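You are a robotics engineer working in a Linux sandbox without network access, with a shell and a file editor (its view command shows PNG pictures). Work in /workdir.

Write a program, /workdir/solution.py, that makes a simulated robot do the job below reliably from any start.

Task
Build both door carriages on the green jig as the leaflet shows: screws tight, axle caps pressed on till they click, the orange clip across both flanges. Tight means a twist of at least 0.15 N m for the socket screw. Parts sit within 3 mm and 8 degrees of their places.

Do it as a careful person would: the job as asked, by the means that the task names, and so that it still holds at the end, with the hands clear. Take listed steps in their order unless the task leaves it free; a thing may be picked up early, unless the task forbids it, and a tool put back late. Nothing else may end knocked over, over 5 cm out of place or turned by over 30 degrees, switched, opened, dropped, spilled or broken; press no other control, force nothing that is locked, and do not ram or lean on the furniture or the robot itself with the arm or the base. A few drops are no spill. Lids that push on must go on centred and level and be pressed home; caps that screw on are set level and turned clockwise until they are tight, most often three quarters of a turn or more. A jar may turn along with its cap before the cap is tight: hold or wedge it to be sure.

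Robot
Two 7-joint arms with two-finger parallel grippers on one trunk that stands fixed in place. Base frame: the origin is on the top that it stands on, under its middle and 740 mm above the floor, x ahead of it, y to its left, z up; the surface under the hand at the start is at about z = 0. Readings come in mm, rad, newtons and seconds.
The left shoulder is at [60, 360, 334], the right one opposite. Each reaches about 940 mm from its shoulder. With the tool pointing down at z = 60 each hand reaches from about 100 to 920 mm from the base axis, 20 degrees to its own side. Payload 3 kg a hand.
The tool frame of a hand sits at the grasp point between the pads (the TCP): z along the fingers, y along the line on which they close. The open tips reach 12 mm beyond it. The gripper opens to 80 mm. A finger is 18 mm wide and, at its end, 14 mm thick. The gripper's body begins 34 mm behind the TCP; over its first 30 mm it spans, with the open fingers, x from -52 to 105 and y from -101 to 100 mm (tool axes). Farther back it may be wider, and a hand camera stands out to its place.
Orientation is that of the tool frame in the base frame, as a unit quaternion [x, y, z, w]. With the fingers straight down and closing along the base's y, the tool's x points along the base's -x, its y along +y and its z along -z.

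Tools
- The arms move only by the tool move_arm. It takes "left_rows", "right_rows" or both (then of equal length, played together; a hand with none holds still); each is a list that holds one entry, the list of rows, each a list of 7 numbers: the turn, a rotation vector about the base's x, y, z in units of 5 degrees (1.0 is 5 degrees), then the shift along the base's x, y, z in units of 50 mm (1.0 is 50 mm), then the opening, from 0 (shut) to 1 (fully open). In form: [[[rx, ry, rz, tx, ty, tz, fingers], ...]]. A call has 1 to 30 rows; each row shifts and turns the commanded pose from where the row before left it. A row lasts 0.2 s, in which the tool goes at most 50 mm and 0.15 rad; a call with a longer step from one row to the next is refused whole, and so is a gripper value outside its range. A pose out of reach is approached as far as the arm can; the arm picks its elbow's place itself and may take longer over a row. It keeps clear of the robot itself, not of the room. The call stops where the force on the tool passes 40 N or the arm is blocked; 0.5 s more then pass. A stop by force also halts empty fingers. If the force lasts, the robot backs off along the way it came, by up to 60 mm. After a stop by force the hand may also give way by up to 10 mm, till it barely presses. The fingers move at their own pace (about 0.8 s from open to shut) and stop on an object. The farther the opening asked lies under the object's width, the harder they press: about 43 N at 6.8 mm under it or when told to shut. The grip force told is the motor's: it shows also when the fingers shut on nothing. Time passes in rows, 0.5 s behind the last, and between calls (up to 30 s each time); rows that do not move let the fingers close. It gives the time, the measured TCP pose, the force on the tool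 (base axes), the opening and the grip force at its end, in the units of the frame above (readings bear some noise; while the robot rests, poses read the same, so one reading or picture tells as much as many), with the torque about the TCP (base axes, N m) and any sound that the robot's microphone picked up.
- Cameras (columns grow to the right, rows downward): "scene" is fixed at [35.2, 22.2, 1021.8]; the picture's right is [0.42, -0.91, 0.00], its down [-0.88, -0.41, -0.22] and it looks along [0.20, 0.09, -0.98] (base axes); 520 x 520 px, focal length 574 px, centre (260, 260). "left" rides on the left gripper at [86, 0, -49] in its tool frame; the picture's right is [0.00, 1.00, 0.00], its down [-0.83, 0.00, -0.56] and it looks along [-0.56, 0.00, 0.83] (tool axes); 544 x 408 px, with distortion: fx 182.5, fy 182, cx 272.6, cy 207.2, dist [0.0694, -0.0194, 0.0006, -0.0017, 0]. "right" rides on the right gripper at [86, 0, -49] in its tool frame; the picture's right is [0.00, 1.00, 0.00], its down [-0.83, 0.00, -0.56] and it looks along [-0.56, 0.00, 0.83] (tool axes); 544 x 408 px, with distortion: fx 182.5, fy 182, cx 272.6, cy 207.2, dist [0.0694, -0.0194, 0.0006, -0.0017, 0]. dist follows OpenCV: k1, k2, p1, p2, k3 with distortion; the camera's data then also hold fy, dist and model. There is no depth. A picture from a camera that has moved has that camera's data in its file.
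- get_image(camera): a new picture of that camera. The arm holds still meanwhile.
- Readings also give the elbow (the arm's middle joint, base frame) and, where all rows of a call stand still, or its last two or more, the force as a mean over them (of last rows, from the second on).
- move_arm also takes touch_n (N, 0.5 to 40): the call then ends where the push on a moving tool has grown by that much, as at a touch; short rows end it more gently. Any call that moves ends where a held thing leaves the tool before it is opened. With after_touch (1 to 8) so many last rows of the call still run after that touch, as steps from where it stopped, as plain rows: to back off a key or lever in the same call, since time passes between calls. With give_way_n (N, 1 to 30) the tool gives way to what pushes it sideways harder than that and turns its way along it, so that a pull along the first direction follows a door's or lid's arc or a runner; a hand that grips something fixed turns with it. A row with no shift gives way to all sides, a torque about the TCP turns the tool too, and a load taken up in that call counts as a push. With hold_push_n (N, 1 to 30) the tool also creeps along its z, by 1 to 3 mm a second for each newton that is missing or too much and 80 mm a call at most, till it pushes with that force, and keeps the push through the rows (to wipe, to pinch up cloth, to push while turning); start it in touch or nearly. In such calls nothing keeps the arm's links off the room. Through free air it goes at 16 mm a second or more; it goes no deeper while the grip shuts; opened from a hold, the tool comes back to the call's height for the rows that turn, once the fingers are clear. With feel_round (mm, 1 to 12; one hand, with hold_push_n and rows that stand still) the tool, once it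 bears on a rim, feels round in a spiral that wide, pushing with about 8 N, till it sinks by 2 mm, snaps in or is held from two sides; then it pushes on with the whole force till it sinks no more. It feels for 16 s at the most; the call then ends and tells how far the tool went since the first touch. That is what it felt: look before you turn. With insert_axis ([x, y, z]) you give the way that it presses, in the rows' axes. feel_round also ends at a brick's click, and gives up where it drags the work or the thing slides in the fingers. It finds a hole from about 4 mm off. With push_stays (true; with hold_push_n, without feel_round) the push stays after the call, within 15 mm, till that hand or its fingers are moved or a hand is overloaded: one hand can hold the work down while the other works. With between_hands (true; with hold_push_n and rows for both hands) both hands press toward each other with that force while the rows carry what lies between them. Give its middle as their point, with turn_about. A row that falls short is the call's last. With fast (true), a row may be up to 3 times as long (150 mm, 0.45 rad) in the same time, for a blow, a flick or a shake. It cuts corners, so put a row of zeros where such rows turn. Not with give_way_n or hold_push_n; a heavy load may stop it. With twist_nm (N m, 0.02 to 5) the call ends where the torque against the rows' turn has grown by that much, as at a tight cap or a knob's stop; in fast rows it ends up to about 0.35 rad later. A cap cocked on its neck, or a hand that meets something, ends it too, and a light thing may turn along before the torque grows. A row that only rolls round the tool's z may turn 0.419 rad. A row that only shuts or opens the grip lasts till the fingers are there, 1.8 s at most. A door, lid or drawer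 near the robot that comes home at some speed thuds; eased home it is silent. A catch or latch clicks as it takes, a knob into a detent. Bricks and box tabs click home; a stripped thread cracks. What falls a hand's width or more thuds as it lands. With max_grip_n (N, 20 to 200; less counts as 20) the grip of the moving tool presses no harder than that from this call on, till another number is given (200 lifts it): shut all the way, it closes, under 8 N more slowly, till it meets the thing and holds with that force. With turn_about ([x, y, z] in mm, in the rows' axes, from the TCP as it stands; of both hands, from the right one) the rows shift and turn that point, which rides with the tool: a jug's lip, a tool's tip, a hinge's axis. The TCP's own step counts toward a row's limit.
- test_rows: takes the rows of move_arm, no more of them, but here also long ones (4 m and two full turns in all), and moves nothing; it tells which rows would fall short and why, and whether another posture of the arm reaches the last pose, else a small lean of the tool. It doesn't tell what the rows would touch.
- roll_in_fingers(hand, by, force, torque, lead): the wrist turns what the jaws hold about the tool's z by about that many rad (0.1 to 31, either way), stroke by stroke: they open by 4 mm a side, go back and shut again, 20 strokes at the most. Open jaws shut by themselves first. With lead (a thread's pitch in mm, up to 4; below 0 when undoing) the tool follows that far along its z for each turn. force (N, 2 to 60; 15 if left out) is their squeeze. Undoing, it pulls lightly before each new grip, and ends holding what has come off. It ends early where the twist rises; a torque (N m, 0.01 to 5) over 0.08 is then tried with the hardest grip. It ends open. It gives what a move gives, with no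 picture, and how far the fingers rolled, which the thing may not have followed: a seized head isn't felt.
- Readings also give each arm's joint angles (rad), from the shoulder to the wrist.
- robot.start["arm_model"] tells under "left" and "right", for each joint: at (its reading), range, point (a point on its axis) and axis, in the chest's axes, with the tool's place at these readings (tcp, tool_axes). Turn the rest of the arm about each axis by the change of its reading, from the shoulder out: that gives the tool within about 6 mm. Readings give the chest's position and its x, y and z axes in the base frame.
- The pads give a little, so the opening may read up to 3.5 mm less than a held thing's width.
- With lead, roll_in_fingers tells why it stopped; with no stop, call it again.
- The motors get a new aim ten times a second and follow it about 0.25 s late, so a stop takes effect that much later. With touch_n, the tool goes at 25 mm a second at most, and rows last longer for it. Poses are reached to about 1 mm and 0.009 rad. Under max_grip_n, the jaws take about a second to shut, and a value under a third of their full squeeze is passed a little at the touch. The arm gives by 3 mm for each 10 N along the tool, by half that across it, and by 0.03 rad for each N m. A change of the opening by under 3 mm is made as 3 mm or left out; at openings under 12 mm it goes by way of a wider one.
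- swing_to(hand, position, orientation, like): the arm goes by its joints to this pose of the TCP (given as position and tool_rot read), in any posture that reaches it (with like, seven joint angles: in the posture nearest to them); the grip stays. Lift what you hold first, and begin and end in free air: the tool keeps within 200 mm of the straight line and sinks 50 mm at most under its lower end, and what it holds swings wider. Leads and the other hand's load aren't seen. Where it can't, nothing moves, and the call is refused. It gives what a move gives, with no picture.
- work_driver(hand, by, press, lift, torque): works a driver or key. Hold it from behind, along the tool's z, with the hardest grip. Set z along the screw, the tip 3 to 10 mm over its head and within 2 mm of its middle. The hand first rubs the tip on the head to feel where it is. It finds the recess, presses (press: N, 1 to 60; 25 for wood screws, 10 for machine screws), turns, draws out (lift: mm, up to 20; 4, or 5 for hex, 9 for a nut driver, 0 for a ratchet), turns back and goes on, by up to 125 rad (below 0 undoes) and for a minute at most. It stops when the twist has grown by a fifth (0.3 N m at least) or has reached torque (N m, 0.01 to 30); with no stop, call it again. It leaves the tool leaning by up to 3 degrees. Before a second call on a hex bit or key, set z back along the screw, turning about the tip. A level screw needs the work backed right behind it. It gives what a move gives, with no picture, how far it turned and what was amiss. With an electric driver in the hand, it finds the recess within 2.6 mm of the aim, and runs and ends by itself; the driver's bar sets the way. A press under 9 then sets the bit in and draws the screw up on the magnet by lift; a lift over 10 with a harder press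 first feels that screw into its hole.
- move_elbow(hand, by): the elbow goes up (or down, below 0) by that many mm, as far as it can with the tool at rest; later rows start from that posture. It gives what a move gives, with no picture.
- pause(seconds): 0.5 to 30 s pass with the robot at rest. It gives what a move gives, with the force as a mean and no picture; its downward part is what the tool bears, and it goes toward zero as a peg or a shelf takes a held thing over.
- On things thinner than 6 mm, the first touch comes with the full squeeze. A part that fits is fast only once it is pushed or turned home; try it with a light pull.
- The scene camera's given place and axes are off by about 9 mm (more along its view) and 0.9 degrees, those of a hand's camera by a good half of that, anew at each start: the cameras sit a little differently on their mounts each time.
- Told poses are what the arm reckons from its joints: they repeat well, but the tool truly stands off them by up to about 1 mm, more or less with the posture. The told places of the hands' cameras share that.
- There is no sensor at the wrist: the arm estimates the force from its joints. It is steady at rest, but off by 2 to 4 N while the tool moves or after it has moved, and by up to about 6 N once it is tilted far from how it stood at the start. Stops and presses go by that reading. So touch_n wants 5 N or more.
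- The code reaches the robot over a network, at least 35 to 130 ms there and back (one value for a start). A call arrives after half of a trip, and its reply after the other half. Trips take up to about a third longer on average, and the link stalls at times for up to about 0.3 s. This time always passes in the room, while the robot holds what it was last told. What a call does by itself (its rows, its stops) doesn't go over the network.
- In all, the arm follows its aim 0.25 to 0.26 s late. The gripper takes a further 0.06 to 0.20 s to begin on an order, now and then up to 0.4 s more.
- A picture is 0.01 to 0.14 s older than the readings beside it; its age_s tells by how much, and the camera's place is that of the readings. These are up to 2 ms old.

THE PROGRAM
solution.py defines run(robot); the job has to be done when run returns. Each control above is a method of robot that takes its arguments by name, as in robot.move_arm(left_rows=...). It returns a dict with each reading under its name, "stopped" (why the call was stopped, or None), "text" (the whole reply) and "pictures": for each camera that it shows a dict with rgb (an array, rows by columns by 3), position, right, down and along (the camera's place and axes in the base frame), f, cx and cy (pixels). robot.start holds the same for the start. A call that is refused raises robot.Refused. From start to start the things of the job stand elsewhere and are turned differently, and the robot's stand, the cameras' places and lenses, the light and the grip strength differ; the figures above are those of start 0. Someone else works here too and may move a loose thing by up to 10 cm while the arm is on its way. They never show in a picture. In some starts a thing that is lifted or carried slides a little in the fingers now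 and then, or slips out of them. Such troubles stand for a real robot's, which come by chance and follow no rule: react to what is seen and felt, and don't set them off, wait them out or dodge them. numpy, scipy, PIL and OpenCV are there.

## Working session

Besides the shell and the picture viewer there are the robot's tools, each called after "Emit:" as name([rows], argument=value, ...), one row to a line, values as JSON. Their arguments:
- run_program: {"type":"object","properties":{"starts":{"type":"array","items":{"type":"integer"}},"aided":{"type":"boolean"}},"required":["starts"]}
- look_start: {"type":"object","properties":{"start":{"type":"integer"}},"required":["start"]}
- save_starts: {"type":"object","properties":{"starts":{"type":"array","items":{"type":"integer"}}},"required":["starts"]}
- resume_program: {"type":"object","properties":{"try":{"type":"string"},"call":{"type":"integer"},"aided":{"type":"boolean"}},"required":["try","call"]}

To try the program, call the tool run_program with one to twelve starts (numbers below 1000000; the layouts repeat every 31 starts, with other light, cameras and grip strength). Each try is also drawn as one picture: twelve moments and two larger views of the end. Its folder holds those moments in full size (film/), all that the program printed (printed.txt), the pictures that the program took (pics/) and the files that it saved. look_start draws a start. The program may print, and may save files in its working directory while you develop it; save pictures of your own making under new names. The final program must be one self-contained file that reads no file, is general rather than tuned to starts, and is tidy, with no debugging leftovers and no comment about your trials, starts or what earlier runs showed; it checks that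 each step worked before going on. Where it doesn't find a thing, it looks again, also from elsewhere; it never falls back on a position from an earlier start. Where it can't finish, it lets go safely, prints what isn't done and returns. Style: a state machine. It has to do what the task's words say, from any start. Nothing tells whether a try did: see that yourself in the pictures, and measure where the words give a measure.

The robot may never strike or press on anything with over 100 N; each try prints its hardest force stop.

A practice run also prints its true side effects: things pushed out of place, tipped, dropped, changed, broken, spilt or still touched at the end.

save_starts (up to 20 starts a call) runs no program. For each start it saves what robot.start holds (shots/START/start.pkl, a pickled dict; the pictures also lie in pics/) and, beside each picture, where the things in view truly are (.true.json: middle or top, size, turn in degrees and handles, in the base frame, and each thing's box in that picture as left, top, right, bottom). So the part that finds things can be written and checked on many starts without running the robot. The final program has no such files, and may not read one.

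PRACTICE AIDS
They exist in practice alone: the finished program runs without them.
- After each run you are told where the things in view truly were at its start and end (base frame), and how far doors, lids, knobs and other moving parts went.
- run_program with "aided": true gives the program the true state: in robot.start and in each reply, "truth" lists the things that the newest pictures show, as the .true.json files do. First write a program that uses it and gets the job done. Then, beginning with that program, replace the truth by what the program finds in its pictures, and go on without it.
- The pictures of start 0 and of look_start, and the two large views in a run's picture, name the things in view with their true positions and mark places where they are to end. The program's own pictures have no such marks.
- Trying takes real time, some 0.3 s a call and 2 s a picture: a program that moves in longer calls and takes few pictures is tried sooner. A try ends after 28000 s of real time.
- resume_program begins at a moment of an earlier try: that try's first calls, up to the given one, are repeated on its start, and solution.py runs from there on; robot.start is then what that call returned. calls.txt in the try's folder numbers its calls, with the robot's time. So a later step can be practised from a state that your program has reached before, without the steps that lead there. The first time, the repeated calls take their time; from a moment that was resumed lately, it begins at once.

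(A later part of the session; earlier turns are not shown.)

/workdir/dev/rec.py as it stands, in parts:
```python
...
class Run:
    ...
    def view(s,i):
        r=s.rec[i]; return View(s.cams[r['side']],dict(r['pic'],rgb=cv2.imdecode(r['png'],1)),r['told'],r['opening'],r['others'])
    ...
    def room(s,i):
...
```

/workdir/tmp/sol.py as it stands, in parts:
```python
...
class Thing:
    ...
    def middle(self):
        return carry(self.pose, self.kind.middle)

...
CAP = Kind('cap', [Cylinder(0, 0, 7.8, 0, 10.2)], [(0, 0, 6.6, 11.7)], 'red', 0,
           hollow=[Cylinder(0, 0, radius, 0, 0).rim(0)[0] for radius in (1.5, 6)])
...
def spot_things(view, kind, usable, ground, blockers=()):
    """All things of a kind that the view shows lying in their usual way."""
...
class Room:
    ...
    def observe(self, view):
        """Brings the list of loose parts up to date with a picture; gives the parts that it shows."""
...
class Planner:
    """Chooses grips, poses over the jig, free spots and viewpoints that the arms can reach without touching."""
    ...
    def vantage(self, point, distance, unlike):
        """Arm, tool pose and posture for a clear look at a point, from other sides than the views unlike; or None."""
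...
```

```bash
cd /workdir; dev/lg.sh 049_start107 370 392 | head -50; cat src/25_things.py; sed -n 60,129p src/20_shapes.py
```

```text
 #370 549.5 l n=4 {'twist_nm': 0.2} at [310.4,155.4,51.8] F[-0.8,0.1,1.4] op 10.6 T[0.21,0.11,0.27] g38.5 [' TWIST
 #371 550.6 l n=1  at [310.4,155.4,51.8] F[-0.6,0,1.3] op 18.6 T[0.22,0.05,0.1] g0.0 
 #372 551.5 l n=1  at [310.7,155.3,51.7] F[-0.1,-0.2,1.1] op 18.6 T[0.08,0.13,0.04] g0.1 
 #373 552.3 l n=1  at [309.7,154.4,52.3] F[-0.8,0.1,2.1] op 18.6 T[0.11,-0.1,0.18] g0.1 
 #374 553.5 l n=1  at [309.4,154.9,52.1] F[-1.4,3.1,3.3] op 11.0 T[0.09,0.23,-0.16] g38.1 
 #375 554.6 l n=4 {'twist_nm': 0.2} at [309.4,154.9,52.1] F[-2.2,1.1,3.3] op 10.4 T[0.2,0.15,0.13] g37.7 [' TWIST
 #376 555.6 l n=1  at [309.5,154.9,52.1] F[-0.8,-0.4,0.8] op 19.4 T[0.21,0.06,0.1] g0.0 
 #377 556.5 l n=1  at [309.4,154.8,51.9] F[0.2,-0.5,2.8] op 19.4 T[0.17,0.1,0.17] g0.1 
 #378 557.3 l n=1  at [311.3,154.8,52.9] F[-0.8,-0.5,2.4] op 19.4 T[0.1,08,0.08] g0.1 
 #379 558.3 l n=1  at [310.7,155.5,52.5] F[-0.6,3.5,2] op 11.0 T[0.18,02,-0.11] g38.3 
 #380 559.4 l n=4 {'twist_nm': 0.2} at [310.8,155.2,52.5] F[-0.2,1.1,2] op 10.6 T[0.16,0.09,0.26] g37.9 [' TWIST
 #381 560.5 l n=1  at [310.8,155.2,52.5] F[-0.1,0.8,2] op 18.6 T[05,0.1,0.05] g0.1 
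 #382 561.8 l n=3  at [310.3,155.1,87.5] F[-0.3,0.2,2.9] op 18.6 T[0.04,0.05,0.1] g0.1 
 #383 look l [69]
 refit screw ['STEADY'] moved [0,0.1,0] turn [0,0,0] sup 0.33 out 0.34 fill 0.35 -> [311.4,154.8,35] -89.9 TRUE d=[-1.4,0.2,-4] yaw=-7.0 tilt=0
 refit screw ['STEADY'] moved [-0.1,0,0.1] turn [0,0,0] sup 0.51 out 0.33 fill 0.18 -> [311.3,154.7,31.1] -89.9 TRUE d=[-1.3,0.3,-0.1] yaw=-7.0 tilt=0
== CHOOSE screw in the left bracket #383
 grip screw [223.2,-297.1,5.4] right direct=False yaw 91 tilt 45 shove False astray False at [13,2.8,16.5] w 27 op 42.0 cost 17.4 cpu 0.2
== APPROACH screw in the right bracket #383
 #384 568.5 l n=28  at [289,627.1,250.8] F[-0.8,-1.4,1.4] op 18.6  
 #385 569.6 l n=2  at [259.6,645.8,264.1] F[1.1,-0.1,1.6] op 18.6  
 #386 571.5 swing l n=0  at [244,655,269.9] F[0.9,0.2,2.3] op 18.6  
 #387 test right hand would fall short: row 1,2 (row 1: the arm would meet the robot's body; short by 274.0 mm and 1.693 rad; no clear posture reaches the last pose from here; it does with the tool tu
 !! TROUBLE the right arm cannot get at the screw
== RECOVER screw in the right bracket #387
== CHOOSE screw in the right bracket #387
 grip screw [223.2,-297.1,5.4] right direct=False yaw 91 tilt 45 shove False astray False at [13,2.8,16.5] w 27 op 42.0 cost 27.9 cpu 0.2
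== APPROACH screw in the right bracket #387
 #388 test right hand would fall short: row 1,2 (row 1: the arm would meet the robot's body; short by 274.0 mm and 1.693 rad; no clear posture reaches the last pose from here; it does with the tool tu
 !! TROUBLE the right arm cannot get at the screw
== RECOVER screw in the right bracket #388
== CHOOSE screw in the right bracket #388
 grip screw [223.2,-297.1,5.4] right direct=False yaw 91 tilt 45 shove False astray False at [13,2.8,16.5] w 27 op 42.0 cost 39.9 cpu 0.2
== APPROACH screw in the right bracket #388
 #389 test right hand would fall short: row 1,2 (row 1: the arm would meet the robot's body; short by 274.0 mm and 1.693 rad; no clear posture reaches the last pose from here; it does with the tool tu
 !! TROUBLE the right arm cannot get at the screw
== RECOVER screw in the right bracket #389
== CHOOSE screw in the right bracket #389
 grip screw [223.2,-297.1,5.4] right direct=False yaw 91 tilt 45 shove False astray False at [13,2.8,16.5] w 27 op 42.0 cost 51.9 cpu 0.2
== APPROACH screw in the right bracket #389
 #390 test right hand would fall short: row 1,2 (row 1: the arm would meet the robot's body; short by 274.0 mm and 1.693 rad; no clear posture reaches the last pose from here; it does with the tool tu
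 !! TROUBLE the right arm cannot get at the screw
== RECOVER screw in the right bracket #390
== CHOOSE screw in the right bracket #390
 grip screw [223.2,-297.1,5.4] right direct=False yaw 91 tilt 45 shove False astray False at [13,2.8,16.5] w 27 op 42.0 cost 63.9 cpu 0.2
== APPROACH screw in the right bracket #390
 #391 test right hand would fall short: row 1,2 (row 1: the arm would meet the robot's body; short by 274.0 mm and 1.693 rad; no clear posture reaches the last pose from here; it does with the tool tu
 !! TROUBLE the right arm cannot get at the screw
== RECOVER screw in the right bracket #391
== CHOOSE screw in the right bracket #391

# ---------------------------------------------------------------------------------------------- things

BOTH = (-1, 1)
BRACKET = Kind('bracket', [Box((-56, -29.5, 0), (56, 33.5, 4)), Box((-56, -33.5, 0), (56, -29.5, 26)),
                           Cylinder(0, 15.5, 2.2, 4, 10)]
               + [Cylinder(37 * side, 15.5, 7, 4, 6) for side in BOTH]
               + [Cylinder(37 * side, 15.5, 4, 6, 25.3) for side in BOTH]
               + [Box((12.5 * side - 1, -18.5, 4), (12.5 * side + 1, -6.5, 8)) for side in BOTH],
               [(-40, -14.5, 3.3, 4), (40, -14.5, 3.3, 4), (0, -6.5, 4, 4)], 'grey')
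BLOCK = Kind('block', [Box((-10.7, -25.1, 0.3), (10.7, 17.7, 13.7)), Box((-10.7, 17.7, 0.3), (10.7, 25.1, 21.7))],
             [(0, -13.5, 4.5, 14), (0, 8.5, 3, 14)], 'blue')
SCREW = Kind('screw', [Cylinder(0, 0, 3.5, 0, 18), Cylinder(0, 0, 6.4, 18, 26)], [], 'black', 0,
             rest=frame(z=2.9, pitch=79))
WHEEL = Kind('wheel', [Cylinder(0, 0, 16.8, 0, 2.6), Cylinder(0, 0, 13, 2.6, 10), Cylinder(0, 0, 16.8, 10, 11.6)],
             [(0, 0, 8.5, 11.6), (0, 0, 3.9, 11.6)], 'grey', 0)
CAP = Kind('cap', [Cylinder(0, 0, 7.8, 0, 10.2)], [(0, 0, 6.6, 11.7)], 'red', 0,
           hollow=[Cylinder(0, 0, radius, 0, 0).rim(0)[0] for radius in (1.5, 6)])
CLIP = Kind('clip', [Box((-44.8, -6.8, 0), (44.8, 6.8, 17.7))], [], 'orange', 180,
            hollow=[[(x, y * side, 0) for x in range(-36, 37, 8) for side in BOTH] for y in (0.7, 4.8)])
PARTS = (BRACKET, BLOCK, CLIP, WHEEL, CAP, SCREW)

JIG = Kind('jig', [Box((-149.7, -52.2, 0), (149.7, 52.2, 17.6))]
           + [Cylinder(x, -13.5, 2.4, 17.6, 26.8) for x in (-115, -35, 35, 115)], [], 'green', 180)
TABS = Kind('jig tabs', [Box((150, -12, 0), (174, 12, 5)), Box((-174, -12, 0), (-150, 12, 5))])
KEY = Kind('key', [Box((-10.2, -35, 81.6), (10.2, 35, 100.6))], [], 'red', 180, margin=4)
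HOLDER = Kind('key holder', [Box((-125, -35, 0), (25, 35, 32)), Cylinder(0, 0, 3, 32, 82)], [], 'wood', margin=1)
LEAFLET = Kind('leaflet', [Box((0, -210, 0), (4, 210, 297))], [], 'paper', margin=6)
LEAN = frame(pitch=27)
STAND = Kind('leaflet stand', [Box((5, -205, 0), (193, 205, 6)), Box((50, -190, 0), (150, 190, 100))], margin=3)
WALL = Kind('back wall', [Box((195, -900, 0), (240, 900, 230))], margin=10)

POST = Kind('post', [Cylinder(0, 0, 50, 0, 90), Box((-125, -26, 88), (82, 26, 118))], margin=3)
MAST = Kind('mast', [Cylinder(0, 0, 25, 0, 950)], margin=14)
FOOT = Kind('arm base', [Cylinder(0, 0, 74, 0, 120), Box((-155, -96, 0), (-5, 96, 90)), Cylinder(0, 0, 60, 0, 300)],
            margin=22)
        return tuple(np.vstack(column) for column in zip(*pieces))

    def distance(self, points):
        across = norm(points[..., :2] - self.centre) - self.radius
        along = np.abs(points[..., 2] - (self.bottom + self.top) / 2) - (self.top - self.bottom) / 2
        return np.hypot(np.maximum(across, 0), np.maximum(along, 0)) + np.minimum(np.maximum(across, along), 0)

    def hides(self, points, eye):
        rays, offsets = eye - points + 1e-9, points[:, :2] - self.centre
        a, b = (rays[:, :2] ** 2).sum(1), (offsets * rays[:, :2]).sum(1)
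        square = b * b - a * ((offsets ** 2).sum(1) - (self.radius - 0.05) ** 2)
        root = np.sqrt(np.maximum(square, 0))
        first = (self.bottom + 0.05 - points[:, 2]) / rays[:, 2]
        second = (self.top - 0.05 - points[:, 2]) / rays[:, 2]
        enter = np.maximum((-b - root) / a, np.minimum(first, second))
        leave = np.minimum((-b + root) / a, np.maximum(first, second))
        return (square > 0) & (enter < leave) & (leave > 0) & (enter < 1)


class Kind:
    """What a thing is made of: solids, and rings (x, y, radius, height) that show on its faces."""

    def __init__(self, name, solids, rings=(), colour=None, period=360, margin=0.0, rest=LEVEL, hollow=None):
        self.name, self.solids, self.colour, self.margin = name, solids, colour, margin
        self.rest = rest                        # how it usually lies on a level top
        self.hollow = hollow                    # points in an opening of its underside, and points on the rim around it
        self.period = period                    # the turn about its z after which it looks the same; 0 if round
        self.rings = [Cylinder(x, y, radius, z, z).rim(z) for x, y, radius, z in rings]
        self.corners = np.vstack([solid.corners for solid in solids])
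        self.middle = (self.corners.min(0) + self.corners.max(0)) / 2
        self.radius, self.size = norm(self.corners - self.middle).max(), np.ptp(self.corners, axis=0)
        self.skin = np.vstack([solid.edges(self.middle + 1000)[0] for solid in solids])
        self.core = max(solids, key=lambda solid: np.ptp(solid.corners, axis=0).prod()).corners.mean(0)

    def distance(self, points):
        return np.min([solid.distance(points) for solid in self.solids], 0) - self.margin


@dataclass(eq=False)
class Thing:
    kind: Kind
    pose: np.ndarray
    doubt: float = 0.0                          # how far off the pose may be, in mm
    checked: bool = True                        # whether it is known how it lies
    astray: np.ndarray = None                   # its pose over the top under it, unless it lies in its usual way

    @property
    def lie(self):
        return self.kind.rest if self.astray is None else self.astray

    @property
    def ground(self):
        """The frame of the top under it."""
        return self.pose @ inverse(self.lie)

    @property
    def middle(self):
        return carry(self.pose, self.kind.middle)

    @property
    def skin(self):
        return carry(self.pose, self.kind.skin)

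    def distance(self, points):
        return self.kind.distance(carry(inverse(self.pose), points))

    def hides(self, points, eye):
        """Which of the points it hides from the eye."""
        local = carry(inverse(self.pose), np.vstack([points, eye]))
        return np.any([solid.hides(local[:-1], local[-1]) for solid in self.kind.solids], 0)
```

```bash
cd /workdir; cat dev/build.sh; cat dev/data.py | head -30; cat src/40_sight.py
```

```text
#!/bin/bash
cd /workdir; cat src/*.py > solution.py; [ "$1" = final ] || cat dev/spy.py >> solution.py; python -c "import ast;ast.parse(open('solution.py').read())" && wc -l solution.py
import pickle,numpy as np,glob,sys,cv2,time
def load(*names):
    g={}
    src=''.join(open(f).read() for f in sorted(glob.glob('/workdir/src/*.py')) if not names or any(n in f for n in names))
    open('/workdir/tmp/sol.py','w').write(src); sys.path.insert(0,'/workdir/tmp'); import sol; return sol
def survey(k):
    st,L=pickle.load(open(f'/workdir/runs/022_start{k}/survey.pkl','rb'))
    T={}
    for h,o,r in L:
        for t in o['truth']: T[(t['name'],tuple(t['centre']))]=t
    return st,L,list(T.values())
def grid(ims,cols,fn='/workdir/tmp/a.png',rgb=True):
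    ims=list(ims)
    while len(ims)%cols: ims.append(0*ims[0])
    im=np.vstack([np.hstack(ims[i:i+cols]) for i in range(0,len(ims),cols)])
    cv2.imwrite(fn,im[...,::-1] if rgb and im.ndim==3 else im)
def views_of(S,L,cams=None):
    cams=cams or {s:S.Camera() for s in('right','left')}
    V=[]
    for h,o,r in L:
        tool=S.rigid(r[h+'_position'],S.Rotation.from_quat(r[h+'_tool_rot']).as_matrix())
        v=S.View(cams[h],o['pictures'][h],tool,r[h+'_opening']); v.side=h; V.append(v)
    return cams,V
def calibrated(S,k):
    st,L,T=survey(k); out=pickle.load(open('/workdir/tmp/cal.pkl','rb'))
    cams={s:S.Camera() for s in('right','left')}
    for s,c in cams.items(): c.__dict__.update(out[k,s])
    return st,views_of(S,L,cams)[1],T
def truth_things(S,T):
    K={'roller bracket':S.BRACKET,'anti-jump block':S.BLOCK,'door wheel':S.WHEEL,'pair clip':S.CLIP,'axle cap':S.CAP,'socket screw':S.SCREW,'hex key':S.KEY,'screw holder':S.HOLDER}

# ----------------------------------------------------------------------------------------------- sight

ON_TOP = np.array([4.0, 4.0, 0.01, 1e-4, 1e-4, 0.15])      # play in mm and rad of a thing that rests on a level top
ANYHOW = np.array([4.0, 4.0, 4.0, 0.25, 0.25, 0.25])       # the same for a part that may lie in any way


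def ramp(values, none, full):
    return np.clip((values - none) / (full - none), 0, 1)


def sort_colours(view):
    """For each colour of the job, how well each pixel fits it (0 to 1), judged against the bare table."""
    red, yellow = view.hues
    bare = (np.abs(red) < 0.06) & (np.abs(yellow) < 0.06) & (view.open > 0)
    light = view.smooth.max(2)
    light /= np.median(light[bare]) if bare.sum() > 3000 else 160
    blue, green = ramp(yellow, -0.3, -0.46), ramp(red - yellow, -0.1, -0.24) * ramp(red, -0.14, -0.3)
    crimson = ramp(0.35 * red - yellow, -0.02, 0.06)
    plain = (1 - blue) * (1 - green) * ramp(red, 0.45, 0.3)
    return {'blue': blue, 'green': green, 'paper': ramp(red + yellow, -0.06, -0.16),
            'red': ramp(red, 0.18, 0.48) * crimson * ramp(light, 0.2, 0.3),
            'orange': ramp(red, 0.17, 0.31) * (1 - crimson) * ramp(light, 0.2, 0.3),
            'wood': ramp(red + yellow, 0.03, 0.1),
            'grey': ramp(red + yellow, -0.08, -0.24) * plain * ramp(light, 0.2, 0.35),
            'black': ramp(light, 0.55, 0.3) * np.maximum(plain, ramp(light, 0.2, 0.12))}


def cover(view, things, margin=0):
    """Mask of the pixels that the things take up, and of margin pixels around them."""
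    mask = np.zeros_like(view.open)
    for thing in things:
        for solid in thing.kind.solids:
            points = carry(thing.pose, np.vstack([solid.corners, solid.edges(np.full(3, 1000.0))[0]]))
            points = points[view.depth(points) > 10]
            if len(points):
                view.paint(mask, points)
    return cv2.dilate(mask, np.ones((2 * margin + 1,) * 2))


class Window:
    """A square piece of a picture, scaled so that outlines of one kind of thing are cheap to try in it."""

    def __init__(self, view, kind, colour, usable, middle, slack):
        self.view, self.kind = view, kind
        radius = 1.1 * norm(view.project(middle + kind.radius * ROUND) - view.project(middle)).max()
        self.scale = min(26 / radius, 2.0)
        self.rim = int(np.ceil(max(3, 2.5 * self.scale)))
        self.half, self.slack = int(radius * self.scale) + self.rim + 1, int(slack * self.scale) + 1
        self.centre = view.project(middle)
        warp = np.c_[np.eye(2) * self.scale, self.half + self.slack - self.centre * self.scale]
        size = (2 * (self.half + self.slack) + 1,) * 2
        self.known = cv2.warpAffine(np.float32(usable), warp, size)
        self.votes = cv2.warpAffine((2 * colour - 1) * usable, warp, size)

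    def stencil(self, pose):
        """Weights that are positive inside the thing's outline and negative on a band around it."""
        inside = np.zeros((2 * self.half + 1,) * 2, np.uint8)
        pixels = (self.view.project(carry(pose, self.kind.corners)) - self.centre) * self.scale + self.half
        ends = np.cumsum([len(solid.corners) for solid in self.kind.solids])[:-1]
        for piece in np.split(np.round(pixels * 8).astype(np.int32), ends):
            cv2.fillConvexPoly(inside, cv2.convexHull(piece), 1, shift=3)
        band = cv2.dilate(inside, cv2.getStructuringElement(cv2.MORPH_ELLIPSE, (2 * self.rim + 1,) * 2)) - inside
        return np.float32(inside / max(inside.sum(), 1) - band / max(band.sum(), 1)) / 2

    def scores(self, pose):
        """The score of the outline at each place in the window."""
        return cv2.matchTemplate(self.votes, self.stencil(pose), cv2.TM_CCORR)

    def places(self, points):
        """Rows and columns of those scores that have the middle of the window's thing at the points."""
        places = np.round((self.view.project(points) - self.centre) * self.scale).clip(-self.slack, self.slack)
        return tuple(places.astype(int).T[::-1] + self.slack)

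    def slide(self, pose):
        """The best score of the outline anywhere in the window, and the pixel that the thing's middle is then at."""
        _, best, _, place = cv2.minMaxLoc(self.scores(pose))
        return best, self.view.project(carry(pose, self.kind.middle)) + (np.array(place) - self.slack) / self.scale

    def rate(self, pose):
        """How well the colour fills the outline and ends at it (1 at best), and the share of it that is in view."""
        stencil, inner = self.stencil(pose), slice(self.slack, -self.slack)
        shown = (np.abs(stencil) * self.known[inner, inner]).sum()
        return (stencil * self.votes[inner, inner]).sum() / max(shown, 0.2), shown


ROUND = unit(np.array([way for way in itertools.product((-1, 0, 1), repeat=3) if any(way)], float))


def rate(view, thing, usable):
    return Window(view, thing.kind, view.colour(thing.kind.colour), usable, thing.middle, 0).rate(thing.pose)


def search(view, kind, colour, usable, spot, slack):
    """Poses, near the spot of the thing's middle, at which its outline best fits the colour; one for each half turn."""
    def posed(middle, yaw):
        pose = frame(yaw=yaw) @ kind.rest
        return shifted(pose, middle - carry(pose, kind.middle))

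    window, period = Window(view, kind, colour, usable, spot, slack), 360 if kind is SCREW else kind.period
    yaws = np.arange(0, period, 15.0) if period else np.zeros(1)
    results = [window.slide(posed(spot, yaw)) for yaw in yaws]
    best = int(np.argmax([score for score, _ in results]))
    if results[best][0] < 0.3:
        return []
    middle = view.land(results[best][1], spot[2])[0]
    window = Window(view, kind, colour, usable, middle, 4 + slack / 6)
    poses = []
    for flip in (0, 180) if period == 360 else (0,):
        near = yaws[best] + flip + (np.arange(-16, 17, 4.0) if period else np.zeros(1))
        (_, pixel), yaw = max(((window.slide(posed(middle, yaw)), yaw) for yaw in near), key=lambda pair: pair[0][0])
        poses.append(posed(view.land(pixel, spot[2])[0], yaw))
    return poses


def visible_edges(view, thing, blockers):
    """Points on the thing's edges that the view shows, and the edges' directions, in the thing's frame."""
    eye = carry(inverse(thing.pose), view.eye)
    pieces = [solid.edges(eye) for solid in thing.kind.solids] + thing.kind.rings
    points, tangents = (np.vstack(column) for column in zip(*pieces))
    world = carry(thing.pose, points)
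    shown = view.shows(world) & ~thing.hides(world, view.eye)
    sight = unit(thing.middle - view.eye)
    for other in blockers:
        if norm(np.cross(other.middle - view.eye, sight)) < other.kind.radius + thing.kind.radius:
            shown &= ~other.hides(world, view.eye)
    return points[shown], tangents[shown]


def filling(view, thing, blockers):
    """The share of the thing's faces, just inside its edges, that shows its colour."""
    points, core = visible_edges(view, thing, blockers)[0], thing.kind.core
    inner = carry(thing.pose, core + 0.8 * (points - core))
    return view.sample(view.colour(thing.kind.colour), inner).mean() if len(points) else 0.0


def find_edges(view, pixels, normals, reach):
    """How far along each normal the nearest strong edge of the picture lies, and a weight for it."""
    steps = np.arange(-reach - 0.75, reach + 0.76, 0.25)
    line = pixels[:, None] + steps[:, None] * normals[:, None]
    beside = normals[:, None, ::-1] * [-0.8, 0.8]
    profile = sum(cv2.remap(view.smooth, np.float32(line + beside * side), None, cv2.INTER_CUBIC) for side in BOTH) / 2
    slope, steps = norm(profile[:, 4:] - profile[:, :-4]), steps[2:-2]
    inner = slope[:, 1:-1]
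    crests = inner * (inner >= slope[:, :-2]) * (inner >= slope[:, 2:])
    best, every = np.argmax(np.sqrt(crests) * np.exp(-0.7 * (steps[1:-1] / reach) ** 2), 1), np.arange(len(pixels))
    offsets = steps[best + 1] + 0.25 * peak(*(slope[every, best + k] for k in range(3))).clip(-1, 1)
    shade = np.maximum(170 / (profile.mean((1, 2)) + 60), 1)
    return offsets, ramp(crests[every, best] * shade, 6, 26)


def find_outline(view, thing, pixels, normals, reach):
    """How far along each normal the thing's colour ends, and a weight that is 0 off its outline."""
    def read(image, steps):
        return cv2.remap(image, np.float32(pixels[:, None] + steps[:, None] * normals[:, None]), None, cv2.INTER_LINEAR)

    steps = np.arange(-reach - 1.5, reach + 1.51, 0.25)
    outward = np.round(read(np.float32(cover(view, [thing])), np.array([-1.8, 1.8])) @ [1, -1])
    sums = np.cumsum(read(2 * view.colour(thing.kind.colour) - 1, steps) * outward[:, None], 1)
    best, top = np.argmax(sums - 0.05 * np.abs(steps), 1), sums.max(1)
    return steps[best] + 0.125, ramp(np.minimum(top, top - sums[:, -1]), 0.5, 4)


def fit_edges(thing, views, play, blockers=(), axes=np.eye(3), rough=(), fine=(2.5, 1.5, 1.5)):
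    """Moves the thing, within its play along and about the axes, until its edges lie on those in the views.

    It looks for the outline of its colour within the rough reaches (pixels), then for all its edges within the
    fine ones.  Gives the pose and the share of the edges that the pictures bear out.
    """
    pose, moved, support = thing.pose, np.zeros(6), 0.0
    for stage, reach in enumerate([*rough, *fine]):
        if stage in (0, len(rough)):
            seen = [(view, *visible_edges(view, Thing(thing.kind, pose), blockers)) for view in views]
            seen = [entry for entry in seen if len(entry[1]) > 5]
        if not seen:
            return pose, 0.0
        middle, rows = carry(pose, thing.kind.middle), []
        for view, points, tangents in seen:
            world = carry(pose, points)
            ways = np.stack([tangents @ pose[:3, :3].T, *(np.broadcast_to(axis, world.shape) for axis in axes.T),
                             *(np.cross(axis, world - middle) for axis in axes.T)])
            pixels = view.project(world)
            flow = (view.project(world + 1e-3 * ways) - pixels) / 1e-3
            normals = unit(flow[0])[:, ::-1] * [-1, 1]
            found = (find_outline(view, Thing(thing.kind, pose), pixels, normals, reach) if stage < len(rough)
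                     else find_edges(view, pixels, normals, reach))
            rows.append(((flow[1:] * normals).sum(2).T, *found))
        slopes, offsets, strengths = (np.concatenate(column) for column in zip(*rows))
        step = np.zeros(6)
        for _ in range(4):
            weights = strengths / (1 + ((offsets - slopes @ step) / (0.35 * reach)) ** 2)
            step = np.linalg.solve((slopes.T * weights) @ slopes + np.diag(play ** -2.0),
                                   (slopes.T * weights) @ offsets - moved / play ** 2)
        turn = Rotation.from_rotvec(axes @ step[3:]).as_matrix()
        pose, moved = rigid(middle + axes @ step[:3] - turn @ middle, turn) @ pose, moved + step
        support = np.mean(strengths * np.exp(-((offsets - slopes @ step) / 0.8) ** 2))
    return pose, support


@dataclass
class Sighting:
    thing: Thing
    outline: float                              # how well the colour fits the outline
    shown: float                                # the share of the outline that is in view
    support: float                              # the share of the edges that the picture bears out
    fill: float = 1.0                           # the share of the faces that show the colour

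    @property
    def score(self):
        return self.outline + self.support

    @property
    def sound(self):
        return self.outline > 0.5 and self.shown > 0.55 and self.score > 0.9 and self.thing.doubt < 15


def blobs(mask):
    """The pixels of each patch of a mask."""
    _, labels, stats, _ = cv2.connectedComponentsWithStats(mask)
    return [np.argwhere(labels == label)[:, ::-1] for label in 1 + np.flatnonzero(stats[1:, cv2.CC_STAT_AREA] > 12)]


def blob_spot(view, kind, pixels, ground, least):
    """Where the middle of a thing that shows at these pixels would be; None if they cannot show such a thing."""
    spot = view.land(pixels.mean(0), ground(view, pixels.mean(0)) + carry(kind.rest, kind.middle)[2])[0]
    reach = norm(spot - view.eye)
    area = np.prod(np.sort(kind.size)[1:]) * (view.lens[0, 0] / max(view.depth(spot), 1)) ** 2
    return spot if reach < 470 and view.eye[2] - spot[2] > 0.33 * reach and least < len(pixels) / area < 5 else None


def spot_things(view, kind, usable, ground, blockers=()):
    """All things of a kind that the view shows lying in their usual way."""
    colour, usable, found = view.colour(kind.colour), usable.copy(), []
    for pixels in blobs(cv2.morphologyEx(np.uint8(colour > 0.5) & usable, cv2.MORPH_CLOSE, np.ones((3, 3)))):
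        for _ in range(3):
            best, floor, spot = None, ground(view, pixels.mean(0)), blob_spot(view, kind, pixels, ground, 0.15)
            if spot is None:
                break
            for pose in search(view, kind, colour, usable, spot, np.ptp(pixels, axis=0).max() / 2.5):
                pose, support = fit_edges(Thing(kind, pose), [view], ON_TOP, blockers, rough=(8, 4))
                outline, shown = rate(view, Thing(kind, pose), usable)
                thing = Thing(kind, pose, (norm(spot - view.eye) / 200 / max(shown * min(2 * support, 1), 0.1)) ** 2)
                if ground(view, view.project(thing.middle)) == floor and (not best or outline + support > best.score):
                    best = Sighting(thing, outline, shown, support)
            if best is None or best.outline < 0.3 or best.shown < 0.4:
                break
            found.append(best)
            usable &= 1 - cover(view, [best.thing], 1)
            pixels = pixels[usable[pixels[:, 1], pixels[:, 0]] > 0]
            if len(pixels) < 12:
                break
    return found


def rank_turns(kind, sights, middle, reach, step):
    """For turns of all sorts, the pose near the middle whose outline best fits the colour; the best first."""
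    grid = middle + np.stack(np.meshgrid(*[np.arange(-reach, reach + 0.1, step)] * 3), -1).reshape(-1, 3)
    grid = grid[grid[:, 2] > 0.3 * kind.size.min()]
    windows = [Window(view, kind, colour, usable, middle, 1.6 * reach * view.lens[0, 0] / norm(middle - view.eye))
               for view, colour, usable in sights]
    places, found = [window.places(grid) for window in windows], []
    pitches = range(0, 61, 15) if kind is BRACKET else range(0, 181, 30)
    for pitch, yaw, spin in itertools.product(pitches, range(0, 360, 15), range(0, kind.period or 1, 90)):
        if pitch % 180 or spin == 0 and yaw < max(kind.period, 1):
            turn = frame(yaw=yaw, pitch=pitch) @ frame(yaw=spin) @ frame(*-kind.middle)
            scores = sum(window.scores(shifted(turn, middle))[place] for window, place in zip(windows, places))
            found.append((scores.max(), shifted(turn, grid[scores.argmax()])))
    return [pose for _, pose in sorted(found, key=lambda entry: -entry[0])]


def wrong_way_up(thing, views):
    """How far (0 to 1) the views fail to show a dark opening in the thing's underside, or show one on its top."""
    doubts = []
    for view in views if thing.kind.hollow else []:
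        facing = unit(thing.middle - view.eye) @ thing.pose[:3, 2]
        face = thing.pose @ frame(z=thing.kind.size[2] * (facing < 0))
        inner, rim = (view.sample(view.smooth, carry(face, points))[:, 0].mean() + 5 for points in thing.kind.hollow)
        dark = ramp(1 - inner / rim, 0.05, 0.3)
        doubts.append(ramp(abs(facing), 0.1, 0.45) * (dark if facing < 0 else 1 - dark))
    return sum(doubts) / len(views)


def locate(kind, sights, spot, blockers):
    """A part that lies in any way near the spot, from sights (view, colour, usable pixels) of it from several sides."""
    def fitted(pose):
        pose, support = fit_edges(Thing(kind, pose), views, ANYHOW, blockers, rough=() if kind is WHEEL else (4,),
                                  fine=(3, 2, 1.5, 1.5))
        thing = Thing(kind, pose)
        outline, shown = np.mean([Window(view, kind, colour, usable, thing.middle, 0).rate(pose)
                                  for view, colour, usable in sights], 0)
        return Sighting(thing, outline, shown, support * (1 - wrong_way_up(thing, views)))

    views, starts = [view for view, _, _ in sights], []
    rough = rank_turns(kind, sights, spot * [1, 1, 0] + 27 * UP, 27, 3)[0]
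    axes, most = (slice(0, 3), 16) if kind.period else (slice(2, 3), 40)
    for pose in rank_turns(kind, sights, carry(rough, kind.middle), 6, 1.5):
        if len(starts) < most and all(np.abs(pose - other)[:3, axes].max() > 0.35 for other in starts):
            starts.append(pose)
    found = sorted(map(fitted, starts), key=lambda seen: -seen.score)[:3]
    if kind is not BRACKET:
        flips = [frame(*kind.middle, roll=roll) @ frame(*-kind.middle) for roll in (0, 90, 180, 270)]
        found += [fitted(seen.thing.pose @ flip) for seen in found for flip in flips]
    return max(found, key=lambda seen: seen.score)


def settled(thing, right=False):
    """A part with the way that it lies worked out: in its usual way on the table (or taken to fall so), or astray."""
    kind, pose = thing.kind, thing.pose
    if kind is WHEEL and pose[2, 2] < 0:
        pose = pose @ frame(z=kind.size[2], roll=180)
    if not kind.period:
        pose = pose @ frame(yaw=np.degrees(np.arctan2(-pose[2, 1], -pose[2, 0])))
    floor = max(thing.skin[:, 2].min(), 0)
    if right or floor < 3 and pose[2, :3] @ kind.rest[2, :3] > np.cos(np.radians(12 if kind.radius < 20 else 4)):
        usual = frame(yaw=heading(pose @ inverse(kind.rest))) @ kind.rest
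        return Thing(kind, shifted(usual, (thing.middle - carry(usual, kind.middle)) * [1, 1, 0]), 0.5)
    return Thing(kind, pose, astray=shifted(pose, [*-thing.middle[:2], -floor]))
```

```bash
cd /workdir; cat src/50_chain.py; cat src/30_camera.py | sed -n 1,209p
```

```text
# ------------------------------------------------------------------------------------------ kinematics

def ball_row(start, end, radius, count):
    return [(*point, radius) for point in np.linspace(start, end, count)]


def finger_points():
    """Outline of the finger on the +y side, for a shut gripper."""
    points = [(x, y, TIP) for x in np.linspace(-9, 9, 4) for y in np.linspace(0, 14.5, 4)]
    for z, inner, outer in ((8, 0, 15.5), (3, 0, 16.5), (-3, 0, 18), (-10, 5, 21), (-18, 10, 25), (-27, 10, 26)):
        middle = (inner + outer) / 2
        points += [(x, y, z) for x in (-9, 9) for y in (inner, middle, outer)] + [(0, outer, z)]
    return np.array(points, float)


TIP = 12.7                      # how far the finger tips reach beyond the TCP
FINGER = finger_points()
PALM = np.array(                # gripper body, camera and wrist flange as balls in the tool frame
    [ball for x in (-15, 15) for z in (-51, -78, -105) for ball in ball_row((x, -85, z), (x, 85, z), 17, 8)]
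    + ball_row((-36, -25, -56), (-36, 25, -56), 17, 3) + ball_row((-36, -25, -85), (-36, 25, -85), 17, 3)
    + ball_row((90, -8, -48), (90, 8, -48), 17, 2) + ball_row((72, 0, -70), (42, 0, -98), 14, 3)
    + ball_row((45, -45, -135), (45, 45, -135), 30, 3) + ball_row((0, 0, -140), (0, 0, -240), 50, 4))


class Chain:
    """Kinematics of one arm; all methods work on stacks of postures."""

    def __init__(self, model, chest, sign):
        self.sign = sign
        self.rest = np.array(model['at'])
        self.low, self.high = np.array(model['range']).T
        self.points = np.array(model['point']) + chest
        self.axes = unit(np.array(model['axis']))
        self.cross = np.cross(np.eye(3)[None], self.axes[:, None])
        self.tool = rigid(np.array(model['tcp']) + chest,
                          Rotation.from_matrix(np.array(model['tool_axes']).T).as_matrix())
        self.shoulder = self.points[0]

    def forward(self, joints):
        """Tool poses, and a point and the direction of each joint's axis."""
        angles = (joints - self.rest)[:, :, None, None]
        turns = np.eye(3) + np.sin(angles) * self.cross + (1 - np.cos(angles)) * (self.cross @ self.cross)
        pose = np.tile(np.eye(4), (len(joints), 1, 1))
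        rotation, shift = pose[:, :3, :3], pose[:, :3, 3]
        points, axes = np.empty((2, len(joints), 7, 3))
        for k in range(7):
            points[:, k] = rotation @ self.points[k] + shift
            axes[:, k] = rotation @ self.axes[k]
            rotation[:] = rotation @ turns[:, k]
            shift[:] = points[:, k] - rotation @ self.points[k]
        return pose @ self.tool, points, axes

    def step_toward(self, joints, goals, damping):
        """Least joint motion toward the goals, the projector onto the arm's free motion, and the error left."""
        pose, points, axes = self.forward(joints)
        error = np.hstack([(goals[:, :3, 3] - pose[:, :3, 3]) / 1000, turn_between(pose, goals)])
        columns = np.concatenate([np.cross(axes, pose[:, None, :3, 3] - points) / 1000, axes], axis=2)
        jacobian = columns.transpose(0, 2, 1)
        pseudo = columns @ np.linalg.inv(jacobian @ columns + damping * np.eye(6))
        return (pseudo @ error[..., None])[..., 0], np.eye(7) - pseudo @ jacobian, error

    def guess(self, goals):
        """A posture with the elbow up that is near the one for each goal."""
        wrist = goals[:, :3, 3] - 207 * goals[:, :3, 2] - self.shoulder
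        azimuth = np.arctan2(wrist[:, 1], wrist[:, 0])
        yaw = np.arctan2(-goals[:, 0, 1], goals[:, 1, 1])
        reach = np.clip((norm(wrist[:, :2]) - 300) / 500, 0, 1)
        middle = (self.low[6] + self.high[6]) / 2
        roll = (self.sign * (azimuth - yaw) - middle + np.pi) % (2 * np.pi) - np.pi + middle
        zero = np.zeros(len(goals))
        return np.stack([self.sign * azimuth, reach - 0.1, zero, 2.9 - 1.7 * reach, zero, 0.3 + 0.7 * reach, roll], 1)

    def solve(self, goals, seeds=None, swivel=0.0):
        """Postures with the elbow up that reach the goals, and whether they do so inside the joints' ranges."""
        joints = self.guess(goals) if seeds is None else np.array(seeds, float)
        spare = np.array([0.1, 0.1, 0.1, 0.03, 0.15, 0.12, 0.15])
        for round_ in range(14):
            step, free, error = self.step_toward(joints, goals, 1e-3 if round_ < 6 else 1e-5)
            if round_ < 10:
                step -= np.clip(free[:, :, 2] * (joints[:, 2] - swivel)[:, None] / (free[:, 2, 2:3] + 0.05), -0.3, 0.3)
            step /= np.maximum(1, np.abs(step).max(1) / 0.6)[:, None]
            joints = np.clip(joints + step, self.low - 0.4, self.high + [0.4, 0.4, 0.4, 0.1, 0.4, 0.4, 0.4])
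        inside = ((joints > self.low + spare) & (joints < self.high - spare)).all(1)
        return joints, inside & (norm(error[:, :3]) < 5e-4) & (norm(error[:, 3:]) < 5e-3)

    def track(self, joints, poses):
        """The postures that the robot takes when it follows the poses from the given posture."""
        joints, postures = joints[None], []
        for pose in poses:
            for share in (0.5, 1.0, 1.0):
                joints = joints + share * self.step_toward(joints, pose[None], 1e-6)[0]
            postures.append(joints[0])
        return np.array(postures)

    def limbs(self, joints):
        """Tool poses, and balls (x, y, z, radius) that cover shoulder, upper arm, forearm and wrist."""
        pose, points, axes = self.forward(joints)
        shoulder, upper, elbow, wrist = points[:, 0], points[:, 2], points[:, 3], points[:, 4]
        along, side = self.sign * axes[:, 4], self.sign * axes[:, 5]
        rows = ((shoulder - 62 * axes[:, 1], shoulder + 62 * axes[:, 1], 62, 3),
                (shoulder, upper, 60, 6),
                (elbow - 58 * axes[:, 3], elbow + 58 * axes[:, 3], 58, 3),
                (wrist - 384 * along, wrist - 220 * along, 58, 4),
                (wrist - 190 * along + 50 * side, wrist - 50 * along + 90 * side, 42, 4),
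                (wrist, wrist + 80 * side, 52, 3))
        balls = [np.c_[start + (end - start) * s, np.full(len(joints), radius)]
                 for start, end, radius, count in rows for s in np.linspace(0, 1, count)]
        return pose, np.stack(balls, 1)


# --------------------------------------------------------------------------------------------- cameras

EYE = np.array([86.0, 0.0, -49.0])              # the hand camera in the tool frame
PAD = np.array([-1.4, 46.0, 3.25])              # middle of the dark pad of a fully open finger, in the tool frame
MOUNT_PLAY = np.array([6, 6, 9, 0.008, 0.008, 0.008])      # how far a camera may sit off its told place and axes
FINGER_PIECES = [np.array([(x * side, y, z) for x, y, z in piece for side in (-1, 1)], float) for piece in (
    [(8, 0.5, 11.5), (7, 14, 12), (9, 0.5, -6.5), (9, 16.5, -3)],
    [(9, 4, -7), (9, 17, -3), (11, 10, -24), (11, 26.5, -24)],
    [(11, 6, -23), (11, 26, -23), (11, 3, -36), (11, 27, -36)])]
BODY_EDGE = np.array([19.0, 0.0, -33.0])        # the gripper's body hides the picture from this point down


class Camera:
    """What has been learnt about one hand camera."""

    def __init__(self):
        self.offset = np.zeros(6)               # shift and turn from the told pose, in the camera's axes
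        self.told_mount = None                  # the told camera in the told tool frame
        self.lag = np.zeros(3)                  # from the told places of the tool to those of the camera
        self.shift = np.zeros(3)                # from the camera's told places to those that both arms share
        self.fingers = np.eye(4)                # where the fingers truly are in the told tool frame
        self.tint = None                        # log(red / green) and log(green / blue) of the bare table

    @property
    def mount(self):
        return mount_pose(self.offset)

    def calibrate(self, views):
        """Finds the camera's true mount from the finger pads and from flecks of the table seen in several views."""
        tools, told = np.array([view.told_tool for view in views]), np.array([view.told for view in views])
        terms = np.concatenate([np.tile(np.eye(3), (len(views), 1, 1)), tools[:, :3, :3]], 2).reshape(-1, 6)
        spans = np.r_[(told - tools)[:, :3, 3].ravel(), 0, 0, 0]
        found = np.linalg.lstsq(np.vstack([terms, np.eye(6)[:3] / 2]), spans, rcond=None)[0]
        turn = Rotation.from_matrix(np.swapaxes(tools[:, :3, :3], 1, 2) @ told[:, :3, :3]).mean()
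        self.lag, self.told_mount = found[:3], rigid(found[3:], turn.as_matrix())
        pads = find_pads(views)
        self.adjust(views, pads, np.empty((0, 6)))
        spots = np.array([(x, y, 0) for x in range(80, 480, 8) for y in range(-440, 440, 8)], float)
        logs = np.log(np.vstack([view.sample(view.rgb, spots[view.shows(spots)]) for view in views]) + 1.0)
        self.tint = np.median(logs[:, :2] - logs[:, 1:], 0)
        for reach in (12, 4):
            self.adjust(views, pads, match_flecks(views, reach))

    def adjust(self, views, pads, matches):
        told, first = np.array([view.told for view in views]), views[0]
        ends = [(told[matches[:, k].astype(int)], first.rays(matches[:, 2 + 2 * k:4 + 2 * k])) for k in (0, 1)]
        tool = inverse(self.told_mount)
        pad_rays = unit(first.rays(pads))

        def pads_off(offset):
            seen = carry(inverse(mount_pose(offset)) @ tool, [PAD * [1, -1, 1], PAD])
            return pad_rays * norm(seen)[:, None] - seen

        def misfit(offset):
            spots = []
            for poses, rays in ends:
                poses = poses @ mount_pose(offset)
                ways = np.einsum('nij,nj->ni', poses[:, :3, :3], rays)
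                spots.append(poses[:, :2, 3] - ways[:, :2] * poses[:, 2:3, 3] / ways[:, 2:])
            return np.r_[(spots[0] - spots[1]).ravel(), 0.4 * pads_off(offset).ravel(), 0.3 * offset / MOUNT_PLAY]

        for loss in ('soft_l1', 'cauchy'):
            self.offset = least_squares(misfit, self.offset, loss=loss, f_scale=0.5, x_scale=MOUNT_PLAY).x
        self.fingers = frame(*pads_off(self.offset).mean(0) @ (inverse(self.mount) @ tool)[:3, :3])
        for view in views:
            view.remount()


def mount_pose(offset):
    return rigid(offset[:3], Rotation.from_rotvec(offset[3:]).as_matrix())


class View:
    """One picture of a hand camera, with the pose of the tool that took it."""

    def __init__(self, camera, picture, told_tool, opening, others=()):
        self.camera, self.rgb, self.told_tool, self.opening = camera, np.asarray(picture['rgb']), told_tool, opening
        self.others = others                    # balls that cover the other arm
        axes = np.array([picture['right'], picture['down'], picture['along']], float).T
        self.told = rigid(picture['position'], Rotation.from_matrix(axes).as_matrix())
        self.lens = np.array([[picture['f'], 0, picture['cx'] - 0.5], [0, picture['fy'], picture['cy'] - 0.5],
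                              [0, 0, 1.0]])
        self.distortion = np.array(picture['dist'], float)
        self.size = np.array(self.rgb.shape[1::-1])
        if camera.told_mount is None:
            camera.told_mount = inverse(told_tool) @ self.told
        self.remount()

    @cached_property
    def smooth(self):
        return cv2.GaussianBlur(np.float32(self.rgb), (0, 0), 0.6)

    @cached_property
    def hues(self):
        """How much redder than green, and how much greener than blue, each pixel is than the bare table."""
        logs = np.log(self.smooth + 3)
        return np.moveaxis(logs[..., :2] - logs[..., 1:] - np.float32(self.camera.tint), 2, 0)

    @cached_property
    def colours(self):
        return {name: np.uint8(255 * fit) for name, fit in sort_colours(self).items()}

    def colour(self, name):
        return self.colours[name] / np.float32(255)

    def remount(self):
        self.pose = shifted(self.told @ self.camera.mount, self.camera.shift)
        self.tool = shifted(self.told @ inverse(self.camera.told_mount) @ self.camera.fingers, self.camera.shift)
        self.eye = self.pose[:3, 3]
        hand = np.zeros(self.rgb.shape[:2], np.uint8)
        for piece, side in itertools.product(FINGER_PIECES, (-1, 1)):
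            self.paint(hand, carry(self.tool, (piece + [0, self.opening / 2, 0]) * [1, side, 1]))
        hand[int(self.project(carry(self.tool, BODY_EDGE))[1]):] = 1
        hand[[0, -1]] = hand[:, [0, -1]] = 1
        self.open = 1 - cv2.dilate(hand, np.ones((5, 5)))          # 1 where the gripper does not hide the room

    def paint(self, mask, corners):
        """Fills the outline of a convex body."""
        outline = cv2.convexHull(np.round(self.project(corners) * 8).astype(np.int32))
        cv2.fillConvexPoly(mask, outline, 1, shift=3)

    def depth(self, points):
        return (points - self.eye) @ self.pose[:3, 2]

    def project(self, points):
        """Column and row of points in the base frame; points far outside the view land outside the picture."""
        local = (points - self.eye) @ self.pose[:3, :3]
        depth = np.maximum(local[..., 2], np.hypot(local[..., 0], local[..., 1]) / 2.2 + 1e-6)
        x, y = local[..., 0] / depth, local[..., 1] / depth
        k1, k2, p1, p2, k3 = self.distortion
        square = x * x + y * y
        swell = 1 + square * (k1 + square * (k2 + square * k3))
        bent = np.stack([x * swell + 2 * p1 * x * y + p2 * (square + 2 * x * x),
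                         y * swell + 2 * p2 * x * y + p1 * (square + 2 * y * y)], -1)
        return bent * self.lens.diagonal()[:2] + self.lens[:2, 2]

    def rays(self, pixels):
        """Directions of pixels in the camera's axes."""
        pixels = np.asarray(pixels, float).reshape(-1, 1, 2)
        if not len(pixels):
            return np.empty((0, 3))
        flat = cv2.undistortPointsIter(pixels, self.lens, self.distortion, None, None, (3, 40, 1e-6))[:, 0]
        return np.c_[flat, np.ones(len(flat))]

    def land(self, pixels, height):
        """Where the rays of pixels come down to a height."""
        ways = self.rays(pixels) @ self.pose[:3, :3].T
        return self.eye + ways * (height - self.eye[2]) / np.minimum(ways[:, 2:], -1e-3)

    def sample(self, image, points):
        columns, rows = np.clip(np.round(self.project(points)), 0, self.size - 1).astype(int).T
        return image[rows, columns]

    def shows(self, points):
        """Which points lie inside the picture and are not behind the gripper."""
        return self.sample(self.open, points) > 0


def find_pads(views):
    """Middles of the two dark finger pads, which keep their place in all views of the open gripper."""
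    grey = np.median([view.rgb.max(2) for view in views], 0)
    found = []
    for side in (-1, 1):
        column, row = views[0].project(carry(views[0].tool, PAD * [1, side, 1])).astype(int)
        window = grey[row - 50:row + 45, column - 50:column + 50]
        level = (np.percentile(window, 3) + 0.45 * np.median(window)) / 1.45
        _, _, stats, middles = cv2.connectedComponentsWithStats((window < level).astype(np.uint8))
        found.append(middles[1 + np.argmax(stats[1:, cv2.CC_STAT_AREA])] + [column - 50, row - 50])
    return np.array(found)


def flatten(view, spots):
    """The table at a grid of spots, as if seen from straight above: its fine grain, and where that shows well."""
    pixels = view.project(spots).astype(np.float32)
    logs = np.log(cv2.GaussianBlur(view.rgb, (0, 0), 2) + np.float32(1))
    bare = np.abs(logs[..., :2] - logs[..., 1:] - view.camera.tint).max(2) < 0.08
    usable = cv2.remap(view.open & bare, pixels, None, cv2.INTER_NEAREST)
    usable &= view.depth(spots) < np.cbrt(view.eye[2] * 420 ** 2)
    grey = cv2.remap(np.log(view.rgb.mean(2, np.float32) + 5), pixels, None, cv2.INTER_CUBIC)
    return (cv2.GaussianBlur(grey, (0, 0), 1.2) - cv2.GaussianBlur(grey, (0, 0), 5),
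            cv2.erode(usable, np.ones((23, 23)), borderValue=0))


def match_flecks(views, reach):
    """Rows of (view, other view, pixel in the one, pixel in the other) that show the same fleck of the table."""
    middle = np.mean([view.eye[1] for view in views])
    spots = np.dstack(np.meshgrid(np.arange(0.0, 580), np.arange(-440, 440) + middle, 0, indexing='ij'))
    flats = [flatten(view, spots) for view in views]
    half, rows = 10 + reach, []
    for first, (grain, usable) in enumerate(flats):
        flecks = cv2.goodFeaturesToTrack(grain, 70, 0.03, 14, mask=usable, blockSize=7)
        for j, i in ([] if flecks is None else flecks[:, 0].astype(int)):
            for second in range(first + 1, len(views)):
                area = flats[second][0][max(i - half, 0):i + half + 1, max(j - half, 0):j + half + 1]
                if not flats[second][1][i, j] or area.shape != (2 * half + 1, 2 * half + 1):
                    continue
                fit = cv2.matchTemplate(area, grain[i - 10:i + 11, j - 10:j + 11], cv2.TM_CCOEFF_NORMED)
                a, b = np.unravel_index(fit.argmax(), fit.shape)
                if fit[a, b] > 0.8 and min(a, b) > 0 and max(a, b) < 2 * reach:
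                    shift = [a + peak(*fit[a - 1:a + 2, b]) - reach, b + peak(*fit[a, b - 1:b + 2]) - reach, 0]
                    rows.append([first, second, *views[first].project(spots[i, j]),
                                 *views[second].project(spots[i, j] + shift)])
    return np.array(rows).reshape(-1, 6)


def peak(before, top, after):
    """Where the top of a parabola through three values lies, from the middle one."""
    return 0.5 * (before - after) / np.minimum(before - 2 * top + after, -1e-9)
```

```bash
cd /workdir; cat > tmp/d1.py <<'EOF'
import sys; sys.path.insert(0,'/workdir/dev')
from rec import *
R=Run('049_start106'); room,arms=R.room(26); v=R.view(26)
print([(t.kind.name,t.middle.round()) for t in room.loose if t.kind is CAP])
usable=room.usable(v,room.fitted)
ss=spot_things(v,CAP,usable,room.table_or_jig,[t for t in room.things if t.kind is not CAP])
for s in ss: print(s.thing.middle,s.outline,s.shown,s.support,s.thing.doubt,s.sound)
sh=room.observe(v)
print([(t.kind.name,t.middle.round()) for t in sh]); print([(t.kind.name,t.middle.round(),t.checked) for t in room.loose if t.kind is CAP])
P=Planner(room)
for p in ([150,-406,5],[130,-437,5],[133,-436,5]):
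  for d in (136,160,190,240):
    r=P.vantage(np.array(p,float),d,[]); print(p,d,r and (r[0].side,r[1][:3,3]))
EOF
python tmp/d1.py
```

```text
[('cap', array([ 344., -432.,    5.])), ('cap', array([ 308., -490.,    5.])), ('cap', array([399., -66.,   5.])), ('cap', array([ 162., -405.,    5.]))]
[ 150.4 -407.1    5.1] 0.892359 1.0 0.7824826740088491 0.5834655760946202 True
[('cap', array([ 150., -407.,    5.])), ('screw', array([ 194., -250.,    5.]))]
[('cap', array([ 344., -432.,    5.]), True), ('cap', array([ 308., -490.,    5.]), True), ('cap', array([399., -66.,   5.]), True), ('cap', array([ 150., -407.,    5.]), False)]
[150, -406, 5] 136 None
[150, -406, 5] 160 None
[150, -406, 5] 190 ('right', array([ 214.1, -443. ,  216.6]))
[150, -406, 5] 240 ('right', array([ 213.3, -442.6,  206.7]))
[130, -437, 5] 136 None
[130, -437, 5] 160 None
[130, -437, 5] 190 ('right', array([ 194.1, -474. ,  216.6]))
[130, -437, 5] 240 ('right', array([ 193.3, -473.6,  206.7]))
[133, -436, 5] 136 None
[133, -436, 5] 160 ('right', array([ 168.7, -497.8,  186.8]))
[133, -436, 5] 190 ('right', array([ 197.1, -473. ,  216.6]))
[133, -436, 5] 240 ('right', array([ 196.3, -472.6,  206.7]))
```

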